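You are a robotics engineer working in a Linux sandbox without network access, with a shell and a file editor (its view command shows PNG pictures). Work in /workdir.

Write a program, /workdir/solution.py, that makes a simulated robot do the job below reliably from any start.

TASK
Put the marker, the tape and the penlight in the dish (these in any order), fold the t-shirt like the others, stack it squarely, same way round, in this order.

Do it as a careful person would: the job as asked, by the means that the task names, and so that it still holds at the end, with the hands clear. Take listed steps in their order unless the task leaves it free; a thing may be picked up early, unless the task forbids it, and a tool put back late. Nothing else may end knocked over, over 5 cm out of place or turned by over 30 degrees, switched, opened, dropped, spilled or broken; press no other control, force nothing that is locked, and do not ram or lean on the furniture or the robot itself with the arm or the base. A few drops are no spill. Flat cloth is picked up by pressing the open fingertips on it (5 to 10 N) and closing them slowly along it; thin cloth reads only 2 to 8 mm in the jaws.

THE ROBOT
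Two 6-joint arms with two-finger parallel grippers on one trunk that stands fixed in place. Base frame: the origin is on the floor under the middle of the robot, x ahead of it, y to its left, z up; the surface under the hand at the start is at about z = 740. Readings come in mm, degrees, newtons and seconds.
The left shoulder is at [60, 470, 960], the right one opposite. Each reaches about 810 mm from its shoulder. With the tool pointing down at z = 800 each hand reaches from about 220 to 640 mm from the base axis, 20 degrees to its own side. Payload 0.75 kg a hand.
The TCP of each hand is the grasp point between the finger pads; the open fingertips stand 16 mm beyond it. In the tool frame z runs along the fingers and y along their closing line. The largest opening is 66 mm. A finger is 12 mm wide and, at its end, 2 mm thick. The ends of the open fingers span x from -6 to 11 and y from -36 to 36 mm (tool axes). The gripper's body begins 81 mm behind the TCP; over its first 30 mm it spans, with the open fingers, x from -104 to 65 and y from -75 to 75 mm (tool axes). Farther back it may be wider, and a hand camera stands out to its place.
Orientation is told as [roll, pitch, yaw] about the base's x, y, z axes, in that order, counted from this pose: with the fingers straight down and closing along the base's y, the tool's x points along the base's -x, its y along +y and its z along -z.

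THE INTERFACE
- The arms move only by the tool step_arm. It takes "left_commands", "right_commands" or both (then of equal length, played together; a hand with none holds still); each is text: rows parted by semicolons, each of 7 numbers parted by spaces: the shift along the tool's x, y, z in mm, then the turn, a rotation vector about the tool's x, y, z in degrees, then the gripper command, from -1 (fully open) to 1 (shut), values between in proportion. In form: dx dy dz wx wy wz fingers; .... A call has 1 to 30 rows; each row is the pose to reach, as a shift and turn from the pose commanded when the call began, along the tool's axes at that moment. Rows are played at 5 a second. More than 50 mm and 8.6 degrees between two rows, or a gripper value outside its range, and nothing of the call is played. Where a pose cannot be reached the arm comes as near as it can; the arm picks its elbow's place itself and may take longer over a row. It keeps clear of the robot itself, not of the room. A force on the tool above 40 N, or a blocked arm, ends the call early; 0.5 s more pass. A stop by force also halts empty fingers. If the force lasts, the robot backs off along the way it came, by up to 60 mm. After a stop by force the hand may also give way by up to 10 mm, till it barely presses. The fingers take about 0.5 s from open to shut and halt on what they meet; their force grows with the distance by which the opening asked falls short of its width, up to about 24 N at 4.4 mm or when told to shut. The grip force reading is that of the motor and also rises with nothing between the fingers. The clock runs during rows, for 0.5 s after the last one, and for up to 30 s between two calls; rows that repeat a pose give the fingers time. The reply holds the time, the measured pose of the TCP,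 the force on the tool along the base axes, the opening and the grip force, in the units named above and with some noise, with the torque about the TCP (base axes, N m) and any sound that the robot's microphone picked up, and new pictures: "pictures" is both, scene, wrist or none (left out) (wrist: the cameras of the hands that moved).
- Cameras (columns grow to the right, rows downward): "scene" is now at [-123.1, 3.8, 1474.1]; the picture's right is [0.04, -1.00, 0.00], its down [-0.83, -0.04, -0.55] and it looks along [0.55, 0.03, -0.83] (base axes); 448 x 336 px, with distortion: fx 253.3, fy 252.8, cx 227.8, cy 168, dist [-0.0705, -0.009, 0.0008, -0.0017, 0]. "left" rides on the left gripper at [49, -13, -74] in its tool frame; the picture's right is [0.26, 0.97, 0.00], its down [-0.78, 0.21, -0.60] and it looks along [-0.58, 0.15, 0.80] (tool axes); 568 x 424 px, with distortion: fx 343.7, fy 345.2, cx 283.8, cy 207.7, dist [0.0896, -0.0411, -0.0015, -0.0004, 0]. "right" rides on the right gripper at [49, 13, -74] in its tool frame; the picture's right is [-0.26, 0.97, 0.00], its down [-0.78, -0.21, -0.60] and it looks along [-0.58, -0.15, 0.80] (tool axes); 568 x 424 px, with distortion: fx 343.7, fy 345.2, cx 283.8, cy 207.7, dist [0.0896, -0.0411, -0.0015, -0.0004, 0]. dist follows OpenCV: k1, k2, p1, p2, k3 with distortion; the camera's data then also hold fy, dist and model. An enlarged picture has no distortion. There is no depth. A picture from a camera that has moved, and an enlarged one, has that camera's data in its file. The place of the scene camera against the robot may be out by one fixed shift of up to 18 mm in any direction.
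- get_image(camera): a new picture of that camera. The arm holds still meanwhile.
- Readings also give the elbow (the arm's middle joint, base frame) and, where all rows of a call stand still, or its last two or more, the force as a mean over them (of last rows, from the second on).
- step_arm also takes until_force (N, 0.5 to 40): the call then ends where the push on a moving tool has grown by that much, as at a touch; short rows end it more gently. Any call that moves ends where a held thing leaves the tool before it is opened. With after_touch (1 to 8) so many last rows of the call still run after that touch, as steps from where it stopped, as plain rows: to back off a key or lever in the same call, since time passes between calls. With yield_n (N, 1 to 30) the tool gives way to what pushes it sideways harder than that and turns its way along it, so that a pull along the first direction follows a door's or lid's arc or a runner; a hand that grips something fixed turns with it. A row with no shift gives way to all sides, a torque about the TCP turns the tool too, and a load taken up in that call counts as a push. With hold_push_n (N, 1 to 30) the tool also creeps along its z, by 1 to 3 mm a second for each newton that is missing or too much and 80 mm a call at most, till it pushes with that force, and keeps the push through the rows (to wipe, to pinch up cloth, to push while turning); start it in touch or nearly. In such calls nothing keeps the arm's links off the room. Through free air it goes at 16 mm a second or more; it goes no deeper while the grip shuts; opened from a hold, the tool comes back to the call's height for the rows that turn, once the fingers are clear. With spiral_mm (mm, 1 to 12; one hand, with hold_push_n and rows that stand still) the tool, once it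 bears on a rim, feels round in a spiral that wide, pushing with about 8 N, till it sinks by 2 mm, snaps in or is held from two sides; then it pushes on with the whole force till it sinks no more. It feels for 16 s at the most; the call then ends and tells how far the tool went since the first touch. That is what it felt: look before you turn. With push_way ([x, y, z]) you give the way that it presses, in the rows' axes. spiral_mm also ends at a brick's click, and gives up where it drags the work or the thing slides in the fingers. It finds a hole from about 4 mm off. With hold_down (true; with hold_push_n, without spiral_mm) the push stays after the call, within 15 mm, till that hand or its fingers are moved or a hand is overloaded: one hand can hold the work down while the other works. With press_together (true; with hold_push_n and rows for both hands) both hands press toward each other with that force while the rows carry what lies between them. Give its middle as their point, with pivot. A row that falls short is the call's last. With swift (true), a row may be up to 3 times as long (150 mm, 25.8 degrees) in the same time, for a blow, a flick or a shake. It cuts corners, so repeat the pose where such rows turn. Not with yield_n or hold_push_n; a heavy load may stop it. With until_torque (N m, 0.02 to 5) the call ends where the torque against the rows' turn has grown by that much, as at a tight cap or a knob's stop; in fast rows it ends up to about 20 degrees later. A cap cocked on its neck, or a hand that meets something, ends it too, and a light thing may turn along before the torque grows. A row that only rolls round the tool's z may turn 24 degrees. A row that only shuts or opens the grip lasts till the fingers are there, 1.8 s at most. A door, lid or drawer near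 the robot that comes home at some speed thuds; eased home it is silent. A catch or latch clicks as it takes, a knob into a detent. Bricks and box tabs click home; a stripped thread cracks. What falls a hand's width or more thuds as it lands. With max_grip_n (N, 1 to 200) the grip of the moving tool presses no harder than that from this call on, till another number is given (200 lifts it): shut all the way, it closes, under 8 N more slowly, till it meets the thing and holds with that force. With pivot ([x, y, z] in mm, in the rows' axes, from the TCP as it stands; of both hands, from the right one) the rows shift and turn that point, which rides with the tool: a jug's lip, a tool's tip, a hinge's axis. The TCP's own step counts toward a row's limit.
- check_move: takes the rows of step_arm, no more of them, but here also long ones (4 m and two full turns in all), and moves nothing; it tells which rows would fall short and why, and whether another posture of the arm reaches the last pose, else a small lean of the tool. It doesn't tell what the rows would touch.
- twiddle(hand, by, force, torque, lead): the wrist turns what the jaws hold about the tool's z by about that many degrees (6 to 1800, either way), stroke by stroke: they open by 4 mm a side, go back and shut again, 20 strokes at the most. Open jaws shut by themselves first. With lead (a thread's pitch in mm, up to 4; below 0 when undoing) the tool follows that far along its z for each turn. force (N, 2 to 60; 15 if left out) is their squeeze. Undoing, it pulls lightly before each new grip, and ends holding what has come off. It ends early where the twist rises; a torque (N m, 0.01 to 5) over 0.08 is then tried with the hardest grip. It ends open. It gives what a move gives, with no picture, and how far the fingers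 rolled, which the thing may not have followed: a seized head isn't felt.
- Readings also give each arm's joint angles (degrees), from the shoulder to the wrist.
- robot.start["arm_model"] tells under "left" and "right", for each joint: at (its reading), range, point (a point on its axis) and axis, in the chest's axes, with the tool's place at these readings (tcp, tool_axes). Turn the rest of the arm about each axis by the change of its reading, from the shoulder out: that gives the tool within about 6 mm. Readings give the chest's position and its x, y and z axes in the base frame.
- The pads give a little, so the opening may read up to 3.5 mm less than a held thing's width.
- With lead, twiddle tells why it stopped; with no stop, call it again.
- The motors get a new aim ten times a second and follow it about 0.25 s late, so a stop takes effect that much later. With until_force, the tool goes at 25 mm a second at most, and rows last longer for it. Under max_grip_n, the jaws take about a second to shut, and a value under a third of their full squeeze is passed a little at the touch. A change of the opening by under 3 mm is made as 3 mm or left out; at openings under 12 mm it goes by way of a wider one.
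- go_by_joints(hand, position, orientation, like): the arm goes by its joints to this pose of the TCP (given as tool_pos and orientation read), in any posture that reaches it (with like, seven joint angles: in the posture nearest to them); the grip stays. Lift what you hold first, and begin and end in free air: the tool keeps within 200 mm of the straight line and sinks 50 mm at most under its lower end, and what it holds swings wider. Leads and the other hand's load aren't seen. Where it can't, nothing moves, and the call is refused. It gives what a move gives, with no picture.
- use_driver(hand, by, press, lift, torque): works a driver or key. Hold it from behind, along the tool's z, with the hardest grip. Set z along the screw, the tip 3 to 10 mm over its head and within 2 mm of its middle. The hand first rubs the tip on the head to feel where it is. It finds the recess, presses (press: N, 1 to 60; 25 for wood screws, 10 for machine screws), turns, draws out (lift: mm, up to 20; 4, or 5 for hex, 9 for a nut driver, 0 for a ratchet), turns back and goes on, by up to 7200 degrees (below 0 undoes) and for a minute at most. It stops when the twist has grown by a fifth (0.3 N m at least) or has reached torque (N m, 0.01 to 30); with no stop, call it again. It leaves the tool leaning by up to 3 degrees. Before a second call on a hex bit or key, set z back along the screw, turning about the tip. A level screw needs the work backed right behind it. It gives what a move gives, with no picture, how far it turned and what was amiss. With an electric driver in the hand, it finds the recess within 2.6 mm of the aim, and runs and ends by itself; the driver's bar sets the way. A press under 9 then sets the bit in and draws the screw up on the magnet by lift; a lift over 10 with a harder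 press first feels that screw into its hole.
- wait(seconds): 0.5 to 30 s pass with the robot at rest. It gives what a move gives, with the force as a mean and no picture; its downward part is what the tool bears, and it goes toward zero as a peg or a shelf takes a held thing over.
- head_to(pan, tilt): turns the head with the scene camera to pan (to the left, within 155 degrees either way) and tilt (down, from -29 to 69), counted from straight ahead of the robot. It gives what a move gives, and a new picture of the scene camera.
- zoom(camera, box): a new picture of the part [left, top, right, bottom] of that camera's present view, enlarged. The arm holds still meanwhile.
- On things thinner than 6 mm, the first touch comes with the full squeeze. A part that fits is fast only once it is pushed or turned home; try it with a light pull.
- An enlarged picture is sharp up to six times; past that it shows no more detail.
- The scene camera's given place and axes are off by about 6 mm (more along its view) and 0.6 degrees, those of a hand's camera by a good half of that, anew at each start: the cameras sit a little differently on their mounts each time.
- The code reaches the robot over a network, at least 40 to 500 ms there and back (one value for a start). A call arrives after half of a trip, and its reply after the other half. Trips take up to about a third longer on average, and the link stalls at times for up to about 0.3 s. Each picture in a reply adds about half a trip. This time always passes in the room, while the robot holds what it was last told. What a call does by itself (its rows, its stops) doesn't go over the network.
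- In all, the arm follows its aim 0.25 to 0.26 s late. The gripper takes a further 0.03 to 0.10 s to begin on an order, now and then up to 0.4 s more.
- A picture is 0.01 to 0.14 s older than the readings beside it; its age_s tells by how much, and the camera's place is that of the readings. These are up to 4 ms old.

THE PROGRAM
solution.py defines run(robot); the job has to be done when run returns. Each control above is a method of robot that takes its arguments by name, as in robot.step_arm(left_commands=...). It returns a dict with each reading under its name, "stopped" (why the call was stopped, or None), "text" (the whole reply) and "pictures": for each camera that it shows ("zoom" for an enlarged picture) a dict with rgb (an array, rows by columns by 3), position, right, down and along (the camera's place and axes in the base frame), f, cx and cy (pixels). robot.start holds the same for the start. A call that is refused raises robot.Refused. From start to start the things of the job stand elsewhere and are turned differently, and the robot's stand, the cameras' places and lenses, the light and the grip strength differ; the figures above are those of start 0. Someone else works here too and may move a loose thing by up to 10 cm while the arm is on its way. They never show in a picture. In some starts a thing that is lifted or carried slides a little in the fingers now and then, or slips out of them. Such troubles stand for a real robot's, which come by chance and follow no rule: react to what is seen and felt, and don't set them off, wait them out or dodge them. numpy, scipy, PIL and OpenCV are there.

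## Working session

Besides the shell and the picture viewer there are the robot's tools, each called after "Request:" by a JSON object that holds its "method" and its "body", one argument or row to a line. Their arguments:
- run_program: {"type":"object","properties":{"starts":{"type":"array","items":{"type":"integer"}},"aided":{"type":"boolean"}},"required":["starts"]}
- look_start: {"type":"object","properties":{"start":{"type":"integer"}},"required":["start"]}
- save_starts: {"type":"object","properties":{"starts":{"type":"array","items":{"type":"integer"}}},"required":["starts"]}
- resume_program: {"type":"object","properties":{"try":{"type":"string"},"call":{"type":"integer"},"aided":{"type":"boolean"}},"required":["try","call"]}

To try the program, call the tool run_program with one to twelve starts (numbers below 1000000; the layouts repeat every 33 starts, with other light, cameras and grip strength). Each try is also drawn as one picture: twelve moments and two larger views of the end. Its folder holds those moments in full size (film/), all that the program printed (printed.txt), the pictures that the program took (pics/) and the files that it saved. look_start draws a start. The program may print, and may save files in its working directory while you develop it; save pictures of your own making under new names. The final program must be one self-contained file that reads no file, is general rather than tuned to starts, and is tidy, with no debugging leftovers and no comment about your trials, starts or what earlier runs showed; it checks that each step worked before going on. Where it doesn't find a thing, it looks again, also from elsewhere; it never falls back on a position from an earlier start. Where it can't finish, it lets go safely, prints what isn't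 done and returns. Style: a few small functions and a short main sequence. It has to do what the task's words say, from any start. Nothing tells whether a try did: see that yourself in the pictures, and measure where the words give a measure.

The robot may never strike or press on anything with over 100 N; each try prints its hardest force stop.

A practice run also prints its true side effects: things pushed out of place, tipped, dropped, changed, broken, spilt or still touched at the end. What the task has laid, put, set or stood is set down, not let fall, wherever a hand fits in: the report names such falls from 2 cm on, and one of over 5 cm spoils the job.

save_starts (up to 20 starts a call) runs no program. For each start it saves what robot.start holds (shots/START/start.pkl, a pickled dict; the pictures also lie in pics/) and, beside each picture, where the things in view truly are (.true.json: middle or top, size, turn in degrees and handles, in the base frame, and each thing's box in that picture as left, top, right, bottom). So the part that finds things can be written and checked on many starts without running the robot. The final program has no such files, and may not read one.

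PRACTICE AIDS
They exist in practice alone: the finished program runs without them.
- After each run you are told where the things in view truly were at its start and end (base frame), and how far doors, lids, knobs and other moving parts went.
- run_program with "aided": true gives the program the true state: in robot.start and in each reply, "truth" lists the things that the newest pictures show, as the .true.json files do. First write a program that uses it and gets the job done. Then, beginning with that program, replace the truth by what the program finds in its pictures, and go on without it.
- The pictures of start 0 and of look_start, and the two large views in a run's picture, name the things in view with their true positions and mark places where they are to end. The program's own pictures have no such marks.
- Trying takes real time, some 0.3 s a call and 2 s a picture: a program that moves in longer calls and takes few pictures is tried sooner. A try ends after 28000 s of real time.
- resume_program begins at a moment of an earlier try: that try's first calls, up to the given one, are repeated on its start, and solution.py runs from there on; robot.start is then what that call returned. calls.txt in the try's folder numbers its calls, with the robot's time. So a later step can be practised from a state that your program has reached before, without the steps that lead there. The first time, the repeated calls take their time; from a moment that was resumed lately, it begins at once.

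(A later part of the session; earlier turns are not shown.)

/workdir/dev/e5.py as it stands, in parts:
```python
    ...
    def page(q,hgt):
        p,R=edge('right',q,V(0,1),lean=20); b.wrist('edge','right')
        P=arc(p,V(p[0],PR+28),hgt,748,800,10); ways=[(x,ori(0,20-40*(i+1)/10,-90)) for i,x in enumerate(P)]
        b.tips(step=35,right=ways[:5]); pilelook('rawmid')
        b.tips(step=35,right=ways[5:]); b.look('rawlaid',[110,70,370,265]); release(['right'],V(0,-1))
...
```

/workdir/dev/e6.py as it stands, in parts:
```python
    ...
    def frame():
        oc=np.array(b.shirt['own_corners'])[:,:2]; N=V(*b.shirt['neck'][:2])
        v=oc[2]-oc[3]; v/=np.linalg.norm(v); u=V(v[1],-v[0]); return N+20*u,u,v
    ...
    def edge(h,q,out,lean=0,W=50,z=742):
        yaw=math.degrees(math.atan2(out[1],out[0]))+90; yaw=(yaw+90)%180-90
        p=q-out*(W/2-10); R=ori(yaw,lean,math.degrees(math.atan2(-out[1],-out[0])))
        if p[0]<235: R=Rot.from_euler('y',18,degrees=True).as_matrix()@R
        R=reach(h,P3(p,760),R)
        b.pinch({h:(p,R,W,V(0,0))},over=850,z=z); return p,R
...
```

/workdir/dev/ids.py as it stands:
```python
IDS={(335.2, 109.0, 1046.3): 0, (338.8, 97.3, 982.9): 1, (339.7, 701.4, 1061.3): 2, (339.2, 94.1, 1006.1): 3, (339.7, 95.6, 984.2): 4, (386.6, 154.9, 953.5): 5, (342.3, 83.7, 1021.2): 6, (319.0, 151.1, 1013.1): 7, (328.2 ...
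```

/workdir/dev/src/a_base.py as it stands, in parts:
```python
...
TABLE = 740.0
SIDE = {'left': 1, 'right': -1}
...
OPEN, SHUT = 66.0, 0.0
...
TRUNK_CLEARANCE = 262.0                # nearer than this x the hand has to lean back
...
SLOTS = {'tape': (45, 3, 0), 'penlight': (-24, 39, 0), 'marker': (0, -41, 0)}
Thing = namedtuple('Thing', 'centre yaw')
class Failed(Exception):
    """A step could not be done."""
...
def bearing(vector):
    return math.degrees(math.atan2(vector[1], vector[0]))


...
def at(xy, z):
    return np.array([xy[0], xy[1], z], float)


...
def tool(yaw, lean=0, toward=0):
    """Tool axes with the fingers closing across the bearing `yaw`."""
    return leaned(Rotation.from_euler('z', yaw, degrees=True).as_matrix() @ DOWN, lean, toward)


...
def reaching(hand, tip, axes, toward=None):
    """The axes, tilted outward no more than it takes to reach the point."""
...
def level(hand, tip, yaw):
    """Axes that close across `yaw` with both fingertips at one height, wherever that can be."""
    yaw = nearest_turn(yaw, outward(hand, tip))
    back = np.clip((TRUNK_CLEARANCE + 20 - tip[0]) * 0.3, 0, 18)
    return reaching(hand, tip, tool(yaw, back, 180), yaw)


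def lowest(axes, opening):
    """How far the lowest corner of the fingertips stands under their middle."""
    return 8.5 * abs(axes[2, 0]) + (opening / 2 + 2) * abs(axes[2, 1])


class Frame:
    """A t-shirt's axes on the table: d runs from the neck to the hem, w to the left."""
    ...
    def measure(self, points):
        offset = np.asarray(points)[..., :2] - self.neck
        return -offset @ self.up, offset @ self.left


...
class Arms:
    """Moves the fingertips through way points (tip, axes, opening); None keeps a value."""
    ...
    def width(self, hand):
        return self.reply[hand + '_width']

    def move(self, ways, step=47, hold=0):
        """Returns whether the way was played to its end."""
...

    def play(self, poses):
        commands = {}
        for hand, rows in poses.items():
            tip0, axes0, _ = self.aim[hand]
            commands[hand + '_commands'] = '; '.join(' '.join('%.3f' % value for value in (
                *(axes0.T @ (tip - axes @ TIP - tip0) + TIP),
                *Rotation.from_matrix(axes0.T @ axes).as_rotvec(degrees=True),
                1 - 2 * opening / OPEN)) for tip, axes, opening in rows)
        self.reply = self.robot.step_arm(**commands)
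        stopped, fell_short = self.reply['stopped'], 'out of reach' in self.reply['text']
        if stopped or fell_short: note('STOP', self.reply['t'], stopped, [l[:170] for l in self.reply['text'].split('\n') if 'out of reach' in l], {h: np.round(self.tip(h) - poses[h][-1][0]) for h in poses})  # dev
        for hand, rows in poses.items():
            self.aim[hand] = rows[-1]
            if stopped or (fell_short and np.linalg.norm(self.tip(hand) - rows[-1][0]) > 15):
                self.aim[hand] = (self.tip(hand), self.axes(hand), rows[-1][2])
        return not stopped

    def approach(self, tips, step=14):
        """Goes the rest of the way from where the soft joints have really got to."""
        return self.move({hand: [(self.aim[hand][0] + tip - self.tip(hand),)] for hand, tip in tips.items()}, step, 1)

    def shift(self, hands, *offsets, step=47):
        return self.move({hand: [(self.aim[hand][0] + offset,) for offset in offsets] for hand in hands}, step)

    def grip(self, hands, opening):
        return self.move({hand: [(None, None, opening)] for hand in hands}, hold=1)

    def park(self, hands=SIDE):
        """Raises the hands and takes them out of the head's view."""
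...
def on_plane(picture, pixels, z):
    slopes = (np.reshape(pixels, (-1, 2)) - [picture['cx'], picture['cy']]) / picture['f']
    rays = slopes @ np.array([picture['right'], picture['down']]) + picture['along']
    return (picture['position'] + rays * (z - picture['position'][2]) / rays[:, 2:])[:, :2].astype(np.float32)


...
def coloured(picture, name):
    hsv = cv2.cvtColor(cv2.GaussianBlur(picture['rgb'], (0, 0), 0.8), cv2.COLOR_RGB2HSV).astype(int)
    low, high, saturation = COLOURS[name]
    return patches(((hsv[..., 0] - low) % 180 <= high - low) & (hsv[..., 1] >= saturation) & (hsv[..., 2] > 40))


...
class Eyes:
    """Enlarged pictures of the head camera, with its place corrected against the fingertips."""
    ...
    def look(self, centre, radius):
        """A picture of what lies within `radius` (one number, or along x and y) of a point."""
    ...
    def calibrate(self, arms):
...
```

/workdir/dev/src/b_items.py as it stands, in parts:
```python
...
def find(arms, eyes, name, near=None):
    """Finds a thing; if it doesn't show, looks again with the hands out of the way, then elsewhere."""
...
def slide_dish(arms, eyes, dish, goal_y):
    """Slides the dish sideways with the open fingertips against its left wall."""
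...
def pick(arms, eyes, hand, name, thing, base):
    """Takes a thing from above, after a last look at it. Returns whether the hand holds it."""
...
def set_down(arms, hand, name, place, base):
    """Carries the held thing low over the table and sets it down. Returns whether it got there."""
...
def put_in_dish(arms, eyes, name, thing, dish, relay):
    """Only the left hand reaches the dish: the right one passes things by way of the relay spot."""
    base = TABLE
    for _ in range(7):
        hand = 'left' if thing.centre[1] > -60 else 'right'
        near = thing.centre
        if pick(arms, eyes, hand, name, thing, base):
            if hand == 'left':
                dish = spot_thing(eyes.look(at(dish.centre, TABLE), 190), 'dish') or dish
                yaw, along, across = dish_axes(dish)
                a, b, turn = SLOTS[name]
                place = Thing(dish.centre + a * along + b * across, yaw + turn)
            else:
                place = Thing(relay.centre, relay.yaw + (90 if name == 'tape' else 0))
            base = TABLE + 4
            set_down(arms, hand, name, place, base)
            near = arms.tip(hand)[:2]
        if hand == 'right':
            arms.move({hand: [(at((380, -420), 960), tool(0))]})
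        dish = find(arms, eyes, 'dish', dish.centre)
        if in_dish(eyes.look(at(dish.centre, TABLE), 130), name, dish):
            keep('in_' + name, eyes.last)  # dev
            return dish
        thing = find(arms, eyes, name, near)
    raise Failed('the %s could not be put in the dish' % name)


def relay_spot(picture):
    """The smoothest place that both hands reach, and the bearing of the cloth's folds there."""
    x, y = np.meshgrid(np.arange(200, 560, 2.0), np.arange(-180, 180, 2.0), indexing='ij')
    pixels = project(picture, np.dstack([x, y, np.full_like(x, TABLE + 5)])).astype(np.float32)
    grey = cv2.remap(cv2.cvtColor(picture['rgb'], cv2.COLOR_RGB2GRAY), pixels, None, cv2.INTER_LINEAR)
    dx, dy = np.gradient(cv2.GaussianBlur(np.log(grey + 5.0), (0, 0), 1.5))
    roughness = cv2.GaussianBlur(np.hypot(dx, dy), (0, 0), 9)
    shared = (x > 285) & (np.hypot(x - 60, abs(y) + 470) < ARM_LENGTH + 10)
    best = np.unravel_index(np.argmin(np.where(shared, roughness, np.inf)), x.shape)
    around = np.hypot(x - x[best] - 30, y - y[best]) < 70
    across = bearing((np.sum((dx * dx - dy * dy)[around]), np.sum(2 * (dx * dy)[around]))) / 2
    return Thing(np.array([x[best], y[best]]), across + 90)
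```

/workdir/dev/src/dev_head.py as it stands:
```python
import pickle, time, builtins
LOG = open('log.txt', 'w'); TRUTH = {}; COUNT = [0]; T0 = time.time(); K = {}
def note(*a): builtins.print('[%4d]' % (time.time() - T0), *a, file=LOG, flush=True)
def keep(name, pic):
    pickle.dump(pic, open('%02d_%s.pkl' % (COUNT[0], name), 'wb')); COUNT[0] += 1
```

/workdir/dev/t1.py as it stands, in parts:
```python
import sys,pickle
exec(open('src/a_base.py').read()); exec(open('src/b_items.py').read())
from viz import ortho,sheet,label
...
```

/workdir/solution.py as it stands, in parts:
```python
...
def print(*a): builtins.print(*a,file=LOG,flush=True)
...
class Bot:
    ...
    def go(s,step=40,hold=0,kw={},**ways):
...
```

View /workdir/dev/out/b.png

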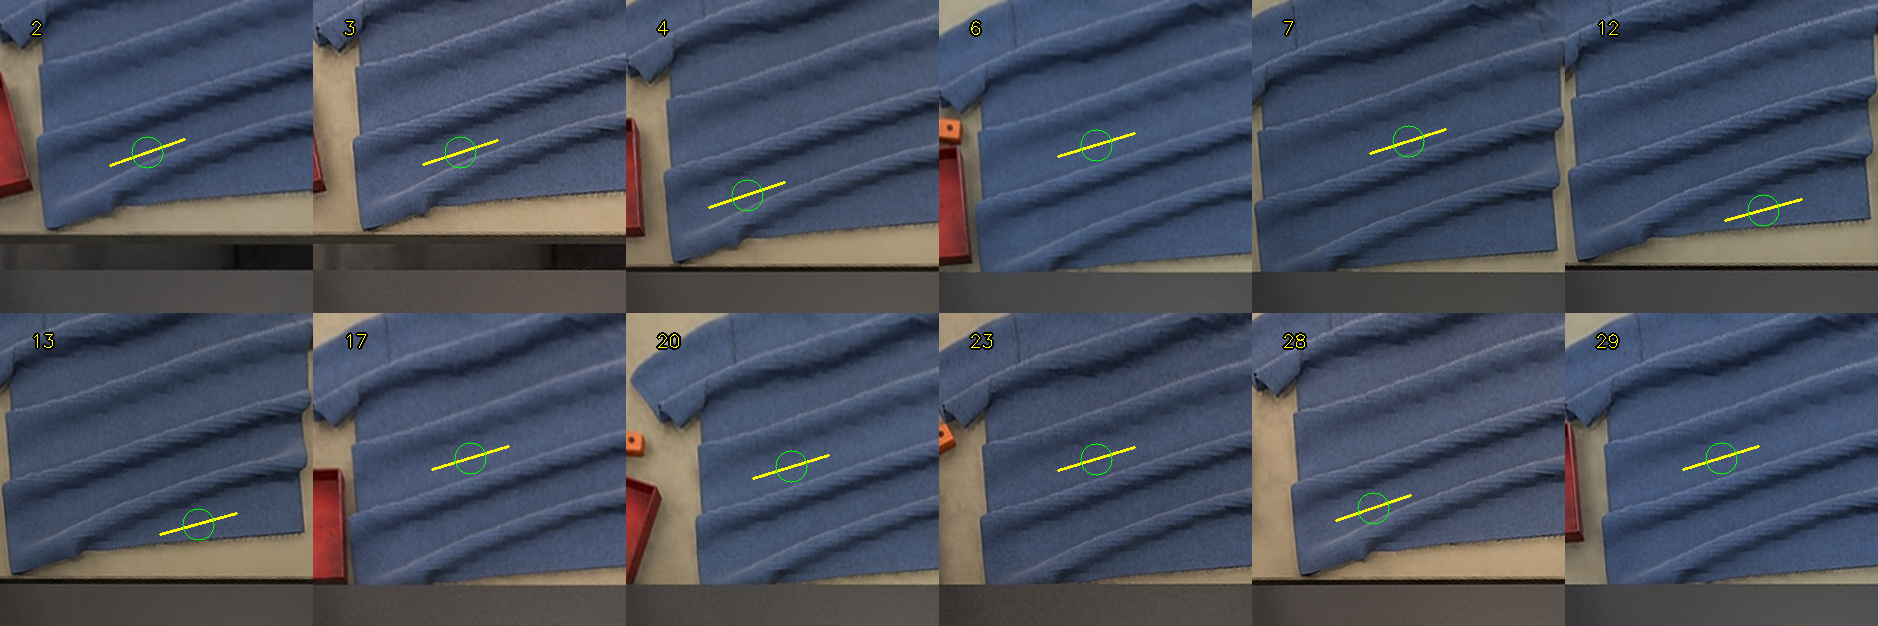

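```bash
cd /workdir/dev/src; python3 - <<'E'
s=open('b_items.py').read()
s=s.replace("thing.centre[1] > -60","thing.centre[1] > -115").replace("return Thing(np.array([x[best], y[best]]), across + 90)","return Thing(np.array([x[best] - 5, y[best]]), across + 90)")
open('b_items.py','w').write(s)
E
cat > c_cloth.py <<'E'


# ---------------------------------------------------------------- the t-shirt

SHIRT_LENGTH = 700.0
Pile = namedtuple('Pile', 'frame length width top')


def cloth_outline(eyes, centre, radius, z=TABLE + 5):
    """The outline of the largest piece of cloth around a point."""
    picture = eyes.look(at(centre, TABLE), radius)
    outlines = coloured(picture, 'cloth')
    if not outlines:
        raise Failed('the t-shirt is nowhere to be seen')
    return on_plane(picture, outlines[0], z)


def survey_pile(arms, eyes):
    """Feels for the pile's top and measures its edges. Its frame starts at the top shirt's neck."""
    outline = cloth_outline(eyes, (440, -600), (270, 200), TABLE + 30)
    middle = (outline.min(0) + outline.max(0)) / 2
    picture = eyes.last
    arms.move({'right': [(at(middle, 900), tool(0), SHUT), (at(middle, 830),)]})
    top = arms.feel('right', 85)
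    note('pile top', top)  # dev
    arms.park(['right'])
    upper, lower = (on_plane(picture, coloured(picture, 'cloth')[0], z) for z in (top - 6, TABLE + 12))
    flank = upper[(abs(upper[:, 0] - middle[0]) < 110) & (upper[:, 1] < middle[1])]
    yaw = math.degrees(math.atan(np.polyfit(flank[:, 0], flank[:, 1], 1)[0]))
    axes = Frame((0, 0), yaw)
    far, right = axes.measure(upper)[0].min(), np.median(axes.measure(flank)[1])
    near, left = axes.measure(lower)[0].max(), np.percentile(axes.measure(lower)[1], 90)
    return Pile(Frame(axes(far, (left + right) / 2)[:2], yaw), near - far, left - right, top)


def neck_of(outline, frame):
    """The middle between the two peaks of the neckline, which lie about the frame's middle line."""
    d, w = frame.measure(outline)
    peaks = [outline[np.argmin(np.where((0 < side * w) & (side * w < 130), d, np.inf))] for side in (1, -1)]
    return np.mean(peaks, 0)


def spread_shirt(eyes, centre):
    """The outline and the frame of the t-shirt while both sleeves are out."""
    outline = cloth_outline(eyes, centre, (340, 400))
    cuffs = outline[[np.argmax(outline[:, 1]), np.argmin(outline[:, 1])]]
    rough = Frame(cuffs.mean(0), bearing(cuffs[0] - cuffs[1]) - 90)
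    return outline, Frame(neck_of(outline, rough), rough.yaw)


def hem_at(outline, frame, w):
    d, across = frame.measure(outline)
    return d[abs(across - w) < 12].max()


def side_at(outline, frame, d, side):
    along, w = frame.measure(outline)
    return side * (side * w[abs(along - d) < 12]).max()


def press(arms, grips, surface):
    """Sets the open fingertips on the cloth; grips maps hands to (place, axes, opening)."""
    arms.move({hand: [(at(place, surface + 100), axes, opening), (at(place, surface + 40),)]
               for hand, (place, axes, opening) in grips.items()})
    arms.approach({hand: at(place, surface + 28) for hand, (place, _, _) in grips.items()})
    goals = {hand: at(place, surface - 4 + lowest(axes, opening)) for hand, (place, axes, opening) in grips.items()}
    arms.approach(goals)
    for _ in range(2):
        light = [hand for hand in grips if arms.tip(hand)[2] - goals[hand][2] < 3]
        note(' press', {h: (np.round(arms.tip(h) - goals[h], 1).tolist(), arms.reply[h + '_force'][2]) for h in grips})  # dev
        if not light:
            break
        for hand in light:
            goals[hand][2] -= 3
        arms.shift(light, (0, 0, -3), (0, 0, -3))


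def holds_cloth(arms, hands):
    return all(arms.width(hand) > 0.7 for hand in hands)


def pinch(arms, grips, surface=TABLE):
    """Pinches the cloth up. Returns whether every hand holds it; if not, all let go."""
    press(arms, grips, surface)
    arms.grip(grips, SHUT)
    if holds_cloth(arms, grips):
        arms.shift(grips, (0, 0, 16), (0, 0, 16))
    note(' pinch', {h: arms.width(h) for h in grips}, 't', arms.reply['t'])  # dev
    if holds_cloth(arms, grips):
        return True
    let_go(arms, grips, np.zeros(2))
    return False


def let_go(arms, hands, away, opening=36):
    arms.grip(hands, opening)
    arms.shift(hands, at(12 * away, 25), at(15 * away, 80))


def persist(what, attempt, *arguments):
    for _ in range(3):
        if attempt(*arguments):
            return
    raise Failed(what + ' failed three times')


def free_hem(arms, eyes):
    """Moves the hem away from the trunk, so that the hands have room to take it by its edge."""
    outline, shirt = spread_shirt(eyes, (520, -30))
    hem = hem_at(outline, shirt, -K['hw'])
    state('init', eyes); note(' shirt', np.round(shirt.neck), round(shirt.yaw, 1), round(hem))  # dev
    w0 = K['hw'] + (0 if K['shift'] == 'press' else K.get('dw', 30))
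    places = {hand: shirt(hem - 22, side * w0) for hand, side in SIDE.items()}
    ways = {hand: TRUNK_CLEARANCE + 32 - place[0] for hand, place in places.items() if place[0] < TRUNK_CLEARANCE + 20}
    if not ways:
        return
    grips = {hand: (places[hand], tool(shirt.yaw, 18, 180), 40 if K['shift'] == 'press' else 34) for hand in ways}
    if K['shift'] == 'press':
        press(arms, grips, TABLE)
        arms.move({hand: [(arms.aim[hand][0] + (way + 5, 0, 0),)] for hand, way in ways.items()}, step=15, hold=1)
        arms.shift(ways, (0, 0, 70))
    else:
        pinch(arms, grips)
        arms.move({hand: [(arms.aim[hand][0] + (way / 2, 0, 8),), (arms.aim[hand][0] + (way, 0, -4),)] for hand, way in ways.items()}, step=20)
        let_go(arms, ways, np.zeros(2))
    arms.move({hand: [(at((400, 330 * side), 930), tool(-90 * side))] for hand, side in SIDE.items()})


def take_hem(arms, eyes):
    """Takes the hem by its edge with both hands, one finger of each beside it and one on it."""
    outline, shirt = spread_shirt(eyes, (520, -30))
    state('freed', eyes)  # dev
    d, w = shirt.measure(outline)
    skirt = w[d > hem_at(outline, shirt, -K['hw']) - 120]
    middle = (skirt.min() + skirt.max()) / 2
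    grips = {}
    for hand, side in SIDE.items():
        across = middle + side * K['hw']
        place = shirt(hem_at(outline, shirt, across) - K['W'] / 2 + K['out'], across)
        grips[hand] = place, tool(-90 * side), K['W']
    note(' hem', round(middle), {h: np.round(g[0]) for h, g in grips.items()})  # dev
    return pinch(arms, grips)


def carry_hem(arms, table, spread, stations, step=40):
    """Leads both hands through stations (d, height, lean toward the neck) of the table's frame."""
    ways = {hand: [] for hand in SIDE}
    for d, height, lean in stations:
        for hand, side in SIDE.items():
            tip = table(d, side * spread, TABLE + height)
            ways[hand].append((tip, reaching(hand, tip, tool(table.yaw - 90 * side, lean, table.yaw))))
    if not (arms.move(ways, step) and holds_cloth(arms, SIDE)):
        raise Failed('the hem slipped from the fingers')


def fold_hem(arms, eyes, table, length):
    """Lifts the hem, draws the shirt smooth until its neck is at the table frame's origin, and lays the hem over."""
    free_hem(arms, eyes)
    persist('taking the hem', take_hem, arms, eyes)
    spread = np.linalg.norm(arms.tip('left') - arms.tip('right')) / 2 + K.get('spread', -2)
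    begin = np.mean([table.measure(arms.tip(hand))[0] for hand in SIDE])
    back, height = 465, 330
    carry_hem(arms, table, spread, [(begin, 100, 0), (begin + 30, 220, 5), (back, height, 10)])
    for _ in range(4):
        neck = neck_of(cloth_outline(eyes, table(-10, 0), (130, 170)), table)
        short = -table.measure(neck)[0]
        note(' neck', np.round(neck), round(short), back, TRUTH.get('work t-shirt', {}).get('neck'))  # dev
        if short < 7:
            break
        back += short + 4
        carry_hem(arms, table, spread, [(back, height, 10)], 15)
    state('up', eyes, True)  # dev
    land = K['land'] - short
    rise = length - K['land']
    carry_hem(arms, table, spread, [(length + 15, rise + K['apex'], 0), (land + K['run'] + 110, 140, -20), (land + K['run'], 38, K['lean'])])
    carry_hem(arms, table, spread, [(land, 32, K['lean'])], 20)
    arms.approach({hand: table(land, side * spread, TABLE + K['endz']) for hand, side in SIDE.items()})
    state('rawover', eyes, True)  # dev
    let_go(arms, SIDE, table.up)
    arms.park()


def take_cuff(arms, eyes, hand, shirt):
    """Pinches a sleeve near its end, halfway down the folded shirt."""
    outline = cloth_outline(eyes, shirt(CUFF, SIDE[hand] * 200), (200, 210))
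    place = shirt(CUFF, side_at(outline, shirt, CUFF, SIDE[hand]) - SIDE[hand] * 24)
    return pinch(arms, {hand: (place, level(hand, place, shirt.yaw), 36)})


CUFF = 208.0


def arch(begin, end, height, count=10):
    angles = np.linspace(0, math.pi, count + 1)[1:]
    return [at((begin + end) / 2 + (begin - end) / 2 * math.cos(a),
               begin[2] + (end[2] - begin[2]) * a / math.pi + height * math.sin(a)) for a in angles]


def fold_left_side(arms, eyes, table, width):
    _, shirt = spread_shirt(eyes, table(150, 0))
    state('half', eyes); note(' shirt', np.round(shirt.neck), round(shirt.yaw, 1))  # dev
    persist('taking the left sleeve', take_cuff, arms, eyes, 'left', shirt)
    d, w = shirt.measure(arms.tip('left'))
    way = arch(shirt(d, w, TABLE + 12), shirt(d, width - w + K['slack'], TABLE + 28), 100)
    if not arms.move({'left': [(tip, reaching('left', tip, tool(shirt.yaw))) for tip in way]}, 35):
        raise Failed('the left sleeve slipped from the fingers')
    let_go(arms, ['left'], -shirt.left)
    arms.park(['left'])
    return shirt


def draw_to_pile(arms, eyes, shirt, pile):
    """Draws the shirt by its right sleeve until its right third lies on the pile."""
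    outline = cloth_outline(eyes, shirt(170, -60), (240, 330))
    state('flap', eyes); note(' fold at', [round(side_at(outline, shirt, d, 1)) for d in (60, 190, 320)])  # dev
    persist('taking the right sleeve', take_cuff, arms, eyes, 'right', shirt)
    neck = pile.frame(-K['ahead'], pile.width + K['gap'])[:2]
    start, way = arms.tip('right')[:2], neck - shirt.neck
    over = pile.top + 18
    arms.move({'right': [(at(start + 0.08 * way, over - 8),), (at(start + 0.5 * way, over + 3),), (at(start + 0.85 * way, over),)]}, 25)
    for _ in range(3):
        seen = neck_of(cloth_outline(eyes, neck - 30 * shirt.up + 30 * shirt.left, (110, 130)), Frame(neck, shirt.yaw))
        d, w = Frame(neck, shirt.yaw).measure(seen)
        note(' drawn', np.round(seen), round(d), round(w), TRUTH.get('work t-shirt', {}).get('neck')); keep('rawneck', eyes.last)  # dev
        if w < 5 or not holds_cloth(arms, ['right']):
            break
        arms.shift(['right'], at(-w * shirt.left, 0), step=15)
    let_go(arms, ['right'], -shirt.left)
    arms.move({'right': [(at((350, -640), 960), tool(0))]})
    return Frame(seen, shirt.yaw)


def take_fold(arms, eyes, shirt):
    outline = cloth_outline(eyes, shirt(170, 40), (240, 200))
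    state('dragged', eyes); note(' fold at', [round(side_at(outline, shirt, d, 1)) for d in (60, 190, 320)])  # dev
    place = shirt(K['turn_d'], side_at(outline, shirt, K['turn_d'], 1) - 15)
    return pinch(arms, {'right': (place, reaching('right', place, tool(shirt.yaw, 20, shirt.yaw - 90)), 50)})


def turn_onto_pile(arms, eyes, shirt, pile):
    """Turns the shirt over its right fold onto the pile, like a page."""
    persist('taking the folded side', take_fold, arms, eyes, shirt)
    begin = arms.tip('right')
    end = pile.frame(pile.frame.measure(begin)[0] - K.get('skew', 0), 22 - pile.width / 2, pile.top + 23)
    way = arch(at(begin, TABLE + 20), end, K['arc'])
    leans = np.linspace(20, -20, len(way) + 1)[1:]
    if not arms.move({'right': [(tip, tool(shirt.yaw, lean, shirt.yaw - 90)) for tip, lean in zip(way, leans)]}, K.get('turn_step', 35)):
        raise Failed('the folded side slipped from the fingers')
    arms.approach({'right': end})
    let_go(arms, ['right'], -shirt.left, 50)


def pile_state(name, arms, eyes, pile):  # dev
    arms.move({'right': [(at(arms.aim['right'][0], 900),), (at((330, -800), 1000), tool(0))]})  # dev
    eyes.look(pile.frame(180, 0, 790), (230, 200)); state(name, eyes)  # dev


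def square_corners(arms, eyes, pile):
    right = -pile.width / 2
    for d, sign in ((pile.length, 1), (25, -1)):
        if K['fix'] == 'edge':
            pull = 8 if sign > 0 else 25
            place = pile.frame(d - sign * (40 + pull), right + 32)
            if pinch(arms, {'right': (place, tool(pile.frame.yaw), 60)}, pile.top + 4):
                arms.move({'right': [(pile.frame(d - sign * 36, right + 20, pile.top + 22),)]}, 12, 1)
                let_go(arms, ['right'], -pile.frame.left, 50)
        if K['fix'] == 'pinch':
            pull = 12 if sign > 0 else 30
            place = pile.frame(d - sign * (40 + pull), right + 60)
            if pinch(arms, {'right': (place, tool(pile.frame.yaw), 32)}, pile.top + 6):
                arms.move({'right': [(pile.frame(d - sign * 36, right + 32, pile.top + 22),)]}, 12, 1)
                let_go(arms, ['right'], -pile.frame.left, 40)
        if K['fix'] == 'wipe':
            pull = 15 if sign > 0 else 35
            place = pile.frame(d - sign * (35 + pull), right + 70)
            arms.move({'right': [(at(place, pile.top + 100), tool(pile.frame.yaw + 90), 30), (at(place, pile.top + 40),)]})
            arms.approach({'right': at(place, pile.top + 8)}); note(' wipe', arms.tip('right'), arms.reply['right_force'])
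            arms.shift(['right'], at(-sign * pull * pile.frame.up - 42 * pile.frame.left, 0), step=12); note(' wiped', arms.tip('right'), arms.reply['right_force'])
            arms.shift(['right'], (0, 0, 70))
E
cat > d_main.py <<'E'


def run(robot):
    K.update(variant(robot))  # dev
    arms, eyes = Arms(robot), Eyes(robot)
    try:
        eyes.calibrate(arms)
        arms.park()
        pile = survey_pile(arms, eyes)
        note('pile', np.round(pile.frame.neck), round(pile.frame.yaw, 1), np.round(pile[1:]))  # dev
        table = Frame(pile.frame(-K['ahead'] - 8, pile.width / 2 + 381)[:2], pile.frame.yaw)
        relay = relay_spot(eyes.look((380, 0, TABLE), 200))
        things = {name: find(arms, eyes, name) for name in ('dish', *SLOTS)}
        home = things.pop('dish')
        dish = slide_dish(arms, eyes, home, max(home.centre[1], table(0, 462)[1]))
        for name, thing in things.items():
            if K.get('quick') and name != 'penlight':  # dev
                pick(arms, eyes, 'right', name, thing, TABLE) and set_down(arms, 'right', name, Thing(pile.frame(-85, 60 if name == 'tape' else -50)[:2], 0 if name == 'tape' else 70), TABLE); continue  # dev
            dish = put_in_dish(arms, eyes, name, thing, dish, relay)
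        arms.park()
        note('items done', arms.reply['t'])  # dev
        if not K.get('items_only'):  # dev
            fold_hem(arms, eyes, table, pile.length)
            shirt = fold_left_side(arms, eyes, table, pile.width)
            shirt = draw_to_pile(arms, eyes, shirt, pile)
            turn_onto_pile(arms, eyes, shirt, pile)
            pile_state('end', arms, eyes, pile)  # dev
            square_corners(arms, eyes, pile)
            pile_state('end2', arms, eyes, pile)  # dev
        dish = slide_dish(arms, eyes, find(arms, eyes, 'dish', dish.centre), home.centre[1])
        arms.park()
        eyes.look(at(dish.centre, TABLE), 130); keep('rawdish', eyes.last); note('done', arms.reply['t'])  # dev
    except Failed as failure:
        print('Not done:', failure)
        note('FAILED', failure)  # dev
E
python3 - <<'E'
s=open('a_base.py').read()
s=s.replace("def play(self, poses):","def play(self, poses, **options):").replace("step_arm(**commands)","step_arm(**commands, **options)")
s=s.replace("    def grip(self, hands, opening):",'''    def feel(self, hand, depth):
        """Lowers the hand by at most `depth` until it touches, and returns the fingertips' height."""
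        tip, axes, opening = self.aim[hand]
        self.play({hand: [(tip - (0, 0, down), axes, opening) for down in np.linspace(0, depth, 18)[1:]]}, until_force=9)
        return self.tip(hand)[2]

    def grip(self, hands, opening):''')
open('a_base.py','w').write(s)
E
cat >> dev_head.py <<'E'
def state(name, eyes, wide=False):
    if wide: eyes.look((400, -30, 800), (300, 400))
    keep(name, eyes.last); t = TRUTH.get('work t-shirt', {})
    note(name, {k: [[int(c) for c in p] for p in t[k]] if k in ('own_corners', 'corners') else t[k] for k in ('own_corners', 'neck', 'top_z', 'corners') if k in t})
BASE = dict(hw=185, shift='press', W=44, out=8, land=78, apex=-25, run=40, lean=-35, endz=22, slack=30, ahead=8, gap=-5, turn_d=185, arc=45, fix='edge')
def variant(robot):
    return {**BASE, **VAR.get('all', {}), **VAR.get(IDS.get(tuple(robot.start['left_tool_pos'])), {})}
E
cd ..; cat > build.sh <<'E'
#!/bin/bash
cd /workdir/dev
cat src/dev_head.py ids.py var.py src/a_base.py src/b_items.py src/c_cloth.py src/d_main.py > ../solution.py
python3 -c "import ast;ast.parse(open('../solution.py').read())" && (python3 -m pyflakes ../solution.py 2>/dev/null; echo built)
E
chmod +x build.sh; echo "VAR={'all':dict(items_only=1)}" > var.py; ./build.sh
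```

```text
built
```

Request:
{"method": "run_program", "body": {
  "starts": [2,6,7,10,12,20],
  "aided": true
}}

```text
start 2: the program ran to its end; ended at 182 s after 144 calls; force stops 0; side effects: none; picture: runs/013_start2/film.png
truly, at the start (base frame, mm): marker middle [390.0, -339.0, 751.0], turned 3.0 degrees; dish top [413.0, 285.0, 744.0], turned -76.0 degrees; tape middle [511.0, -370.0, 753.0], turned -51.0 degrees; penlight middle [606.0, 350.0, 749.0], turned 158.0 degrees; work t-shirt middle [590.0, -58.0, 750.0], its own corners (two of the hem, then the upper outer ends) [[352.0, -292.0, 742.0], [281.0, 175.0, 750.0], [669.0, 280.0, 747.0], [779.0, -398.0, 744.0]], the middle of its top edge [823.0, -59.0, 742.0], 73% lying open
truly, at the end (base frame, mm): marker middle [406.0, 400.0, 755.0], turned -175.0 degrees; dish top [410.0, 358.0, 744.0], turned -83.0 degrees; tape middle [463.0, 358.0, 757.0], turned -79.0 degrees; penlight middle [396.0, 314.0, 763.0], turned -175.0 degrees; work t-shirt middle [589.0, -58.0, 750.0], its own corners (two of the hem, then the upper outer ends) [[352.0, -292.0, 742.0], [280.0, 175.0, 749.0], [669.0, 280.0, 747.0], [779.0, -398.0, 744.0]], the middle of its top edge [823.0, -59.0, 742.0], 73% lying open; dish middle [410.0, 358.0, 755.0], turned -83.0 degrees; folded t-shirt middle [482.0, -586.0, 769.0], turned -89.0 degrees; folded t-shirt middle [500.0, -592.0, 749.0], turned -91.0 degrees
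Not done: the dish could not be slid

start 6: the program ran to its end; ended at 167 s after 157 calls; force stops 0; side effects: none; picture: runs/013_start6/film.png
truly, at the start (base frame, mm): marker middle [342.0, -344.0, 751.0], turned 10.0 degrees; dish top [311.0, 273.0, 744.0], turned -85.0 degrees; tape middle [479.0, -344.0, 753.0], turned -97.0 degrees; penlight middle [440.0, 259.0, 749.0], turned -96.0 degrees; work t-shirt middle [490.0, -58.0, 750.0], its own corners (two of the hem, then the upper outer ends) [[252.0, -292.0, 742.0], [181.0, 175.0, 750.0], [569.0, 280.0, 747.0], [679.0, -398.0, 744.0]], the middle of its top edge [723.0, -59.0, 742.0], 73% lying open; dish middle [311.0, 273.0, 755.0], turned -85.0 degrees
truly, at the end (base frame, mm): marker middle [313.0, 392.0, 755.0], turned -174.0 degrees; dish top [313.0, 348.0, 744.0], turned -87.0 degrees; tape middle [367.0, 343.0, 757.0], turned -77.0 degrees; penlight middle [292.0, 308.0, 753.0], turned 6.0 degrees; work t-shirt middle [490.0, -58.0, 750.0], its own corners (two of the hem, then the upper outer ends) [[252.0, -292.0, 742.0], [181.0, 175.0, 750.0], [569.0, 280.0, 747.0], [679.0, -398.0, 744.0]], the middle of its top edge [723.0, -59.0, 742.0], 73% lying open; dish middle [313.0, 348.0, 755.0], turned -87.0 degrees; folded t-shirt middle [382.0, -586.0, 769.0], turned -89.0 degrees; folded t-shirt middle [400.0, -593.0, 749.0], turned -91.0 degrees
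Not done: the dish could not be slid

start 7: the program ran to its end; ended at 228 s after 157 calls; force stops 0; side effects: none; picture: runs/013_start7/film.png
truly, at the start (base frame, mm): marker middle [269.0, -334.0, 751.0], turned -2.0 degrees; dish top [297.0, 370.0, 744.0], turned -84.0 degrees; tape middle [453.0, -322.0, 753.0], turned -82.0 degrees; penlight middle [487.0, 429.0, 749.0], turned 98.0 degrees; work t-shirt middle [490.0, -8.0, 750.0], its own corners (two of the hem, then the upper outer ends) [[252.0, -242.0, 742.0], [181.0, 225.0, 750.0], [569.0, 330.0, 747.0], [679.0, -348.0, 744.0]], the middle of its top edge [723.0, -9.0, 742.0], 73% lying open; dish middle [297.0, 370.0, 755.0], turned -84.0 degrees
truly, at the end (base frame, mm): marker middle [302.0, 466.0, 755.0], turned -174.0 degrees; dish top [302.0, 421.0, 744.0], turned -82.0 degrees; tape middle [355.0, 426.0, 757.0], turned -68.0 degrees; penlight middle [289.0, 380.0, 753.0], turned -174.0 degrees; work t-shirt middle [489.0, -8.0, 750.0], its own corners (two of the hem, then the upper outer ends) [[252.0, -242.0, 742.0], [182.0, 225.0, 750.0], [569.0, 330.0, 747.0], [679.0, -348.0, 744.0]], the middle of its top edge [723.0, -9.0, 742.0], 73% lying open; dish middle [302.0, 421.0, 755.0], turned -82.0 degrees; folded t-shirt middle [382.0, -536.0, 769.0], turned -89.0 degrees; folded t-shirt middle [400.0, -543.0, 749.0], turned -91.0 degrees
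Not done: the dish could not be slid

start 10: the program ran to its end; ended at 166 s after 156 calls; force stops 0; side effects: none; picture: runs/013_start10/film.png
truly, at the start (base frame, mm): marker middle [321.0, -360.0, 751.0], turned -7.0 degrees; dish top [308.0, 309.0, 744.0], turned -90.0 degrees; tape middle [455.0, -359.0, 753.0], turned -78.0 degrees; penlight middle [507.0, 360.0, 749.0], turned 9.0 degrees; work t-shirt middle [490.0, -58.0, 750.0], its own corners (two of the hem, then the upper outer ends) [[252.0, -292.0, 742.0], [181.0, 175.0, 750.0], [569.0, 280.0, 747.0], [679.0, -398.0, 744.0]], the middle of its top edge [723.0, -59.0, 742.0], 73% lying open; dish middle [308.0, 309.0, 755.0], turned -90.0 degrees; folded t-shirt middle [382.0, -586.0, 769.0], turned -89.0 degrees; folded t-shirt middle [400.0, -593.0, 749.0], turned -91.0 degrees
truly, at the end (base frame, mm): marker middle [291.0, 325.0, 755.0], turned 174.0 degrees; dish top [292.0, 367.0, 744.0], turned -95.0 degrees; tape middle [249.0, 369.0, 757.0], turned -99.0 degrees; penlight middle [325.0, 400.0, 753.0], turned -6.0 degrees; work t-shirt middle [490.0, -58.0, 750.0], its own corners (two of the hem, then the upper outer ends) [[252.0, -292.0, 742.0], [182.0, 175.0, 750.0], [569.0, 280.0, 747.0], [679.0, -398.0, 744.0]], the middle of its top edge [723.0, -59.0, 742.0], 73% lying open; dish middle [292.0, 367.0, 755.0], turned -95.0 degrees; folded t-shirt middle [382.0, -586.0, 769.0], turned -89.0 degrees; folded t-shirt middle [400.0, -593.0, 749.0], turned -91.0 degrees
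Not done: the dish could not be slid

start 12: the program ran to its end; ended at 180 s after 157 calls; force stops 0; side effects: none; picture: runs/013_start12/film.png
truly, at the start (base frame, mm): marker middle [317.0, -276.0, 751.0], turned 7.0 degrees; dish top [337.0, 365.0, 744.0], turned -93.0 degrees; tape middle [498.0, -295.0, 753.0], turned -96.0 degrees; penlight middle [568.0, 401.0, 749.0], turned -8.0 degrees; work t-shirt middle [540.0, -8.0, 750.0], its own corners (two of the hem, then the upper outer ends) [[302.0, -242.0, 742.0], [231.0, 225.0, 750.0], [619.0, 330.0, 747.0], [729.0, -348.0, 744.0]], the middle of its top edge [773.0, -9.0, 742.0], 73% lying open; dish middle [337.0, 365.0, 755.0], turned -93.0 degrees
truly, at the end (base frame, mm): marker middle [342.0, 368.0, 755.0], turned -180.0 degrees; dish top [339.0, 406.0, 744.0], turned -87.0 degrees; tape middle [298.0, 405.0, 757.0], turned -94.0 degrees; penlight middle [364.0, 446.0, 753.0], turned -1.0 degrees; work t-shirt middle [539.0, -8.0, 750.0], its own corners (two of the hem, then the upper outer ends) [[301.0, -244.0, 742.0], [231.0, 225.0, 750.0], [619.0, 330.0, 747.0], [729.0, -348.0, 744.0]], the middle of its top edge [773.0, -9.0, 742.0], 74% lying open; dish middle [339.0, 406.0, 755.0], turned -87.0 degrees; folded t-shirt middle [432.0, -536.0, 769.0], turned -89.0 degrees; folded t-shirt middle [450.0, -542.0, 749.0], turned -91.0 degrees
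Not done: the dish could not be slid

start 20: the program ran to its end; ended at 169 s after 158 calls; force stops 0; side effects: none; picture: runs/013_start20/film.png
truly, at the start (base frame, mm): marker middle [279.0, -379.0, 751.0], turned -5.0 degrees; dish top [302.0, 288.0, 744.0], turned -109.0 degrees; tape middle [401.0, -389.0, 753.0], turned -107.0 degrees; penlight middle [442.0, 269.0, 749.0], turned -94.0 degrees; work t-shirt middle [490.0, -108.0, 750.0], its own corners (two of the hem, then the upper outer ends) [[252.0, -342.0, 742.0], [181.0, 125.0, 750.0], [569.0, 230.0, 747.0], [679.0, -448.0, 744.0]], the middle of its top edge [723.0, -109.0, 742.0], 73% lying open; dish middle [302.0, 288.0, 755.0], turned -109.0 degrees; folded t-shirt middle [382.0, -636.0, 769.0], turned -89.0 degrees
truly, at the end (base frame, mm): marker middle [281.0, 271.0, 755.0], turned 159.0 degrees; dish top [297.0, 310.0, 744.0], turned -110.0 degrees; tape middle [253.0, 325.0, 757.0], turned -111.0 degrees; penlight middle [334.0, 335.0, 753.0], turned -21.0 degrees; work t-shirt middle [489.0, -107.0, 750.0], its own corners (two of the hem, then the upper outer ends) [[252.0, -342.0, 742.0], [181.0, 125.0, 750.0], [569.0, 230.0, 747.0], [679.0, -447.0, 744.0]], the middle of its top edge [723.0, -109.0, 742.0], 73% lying open; folded t-shirt middle [382.0, -636.0, 769.0], turned -89.0 degrees; folded t-shirt middle [400.0, -643.0, 749.0], turned -91.0 degrees
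```

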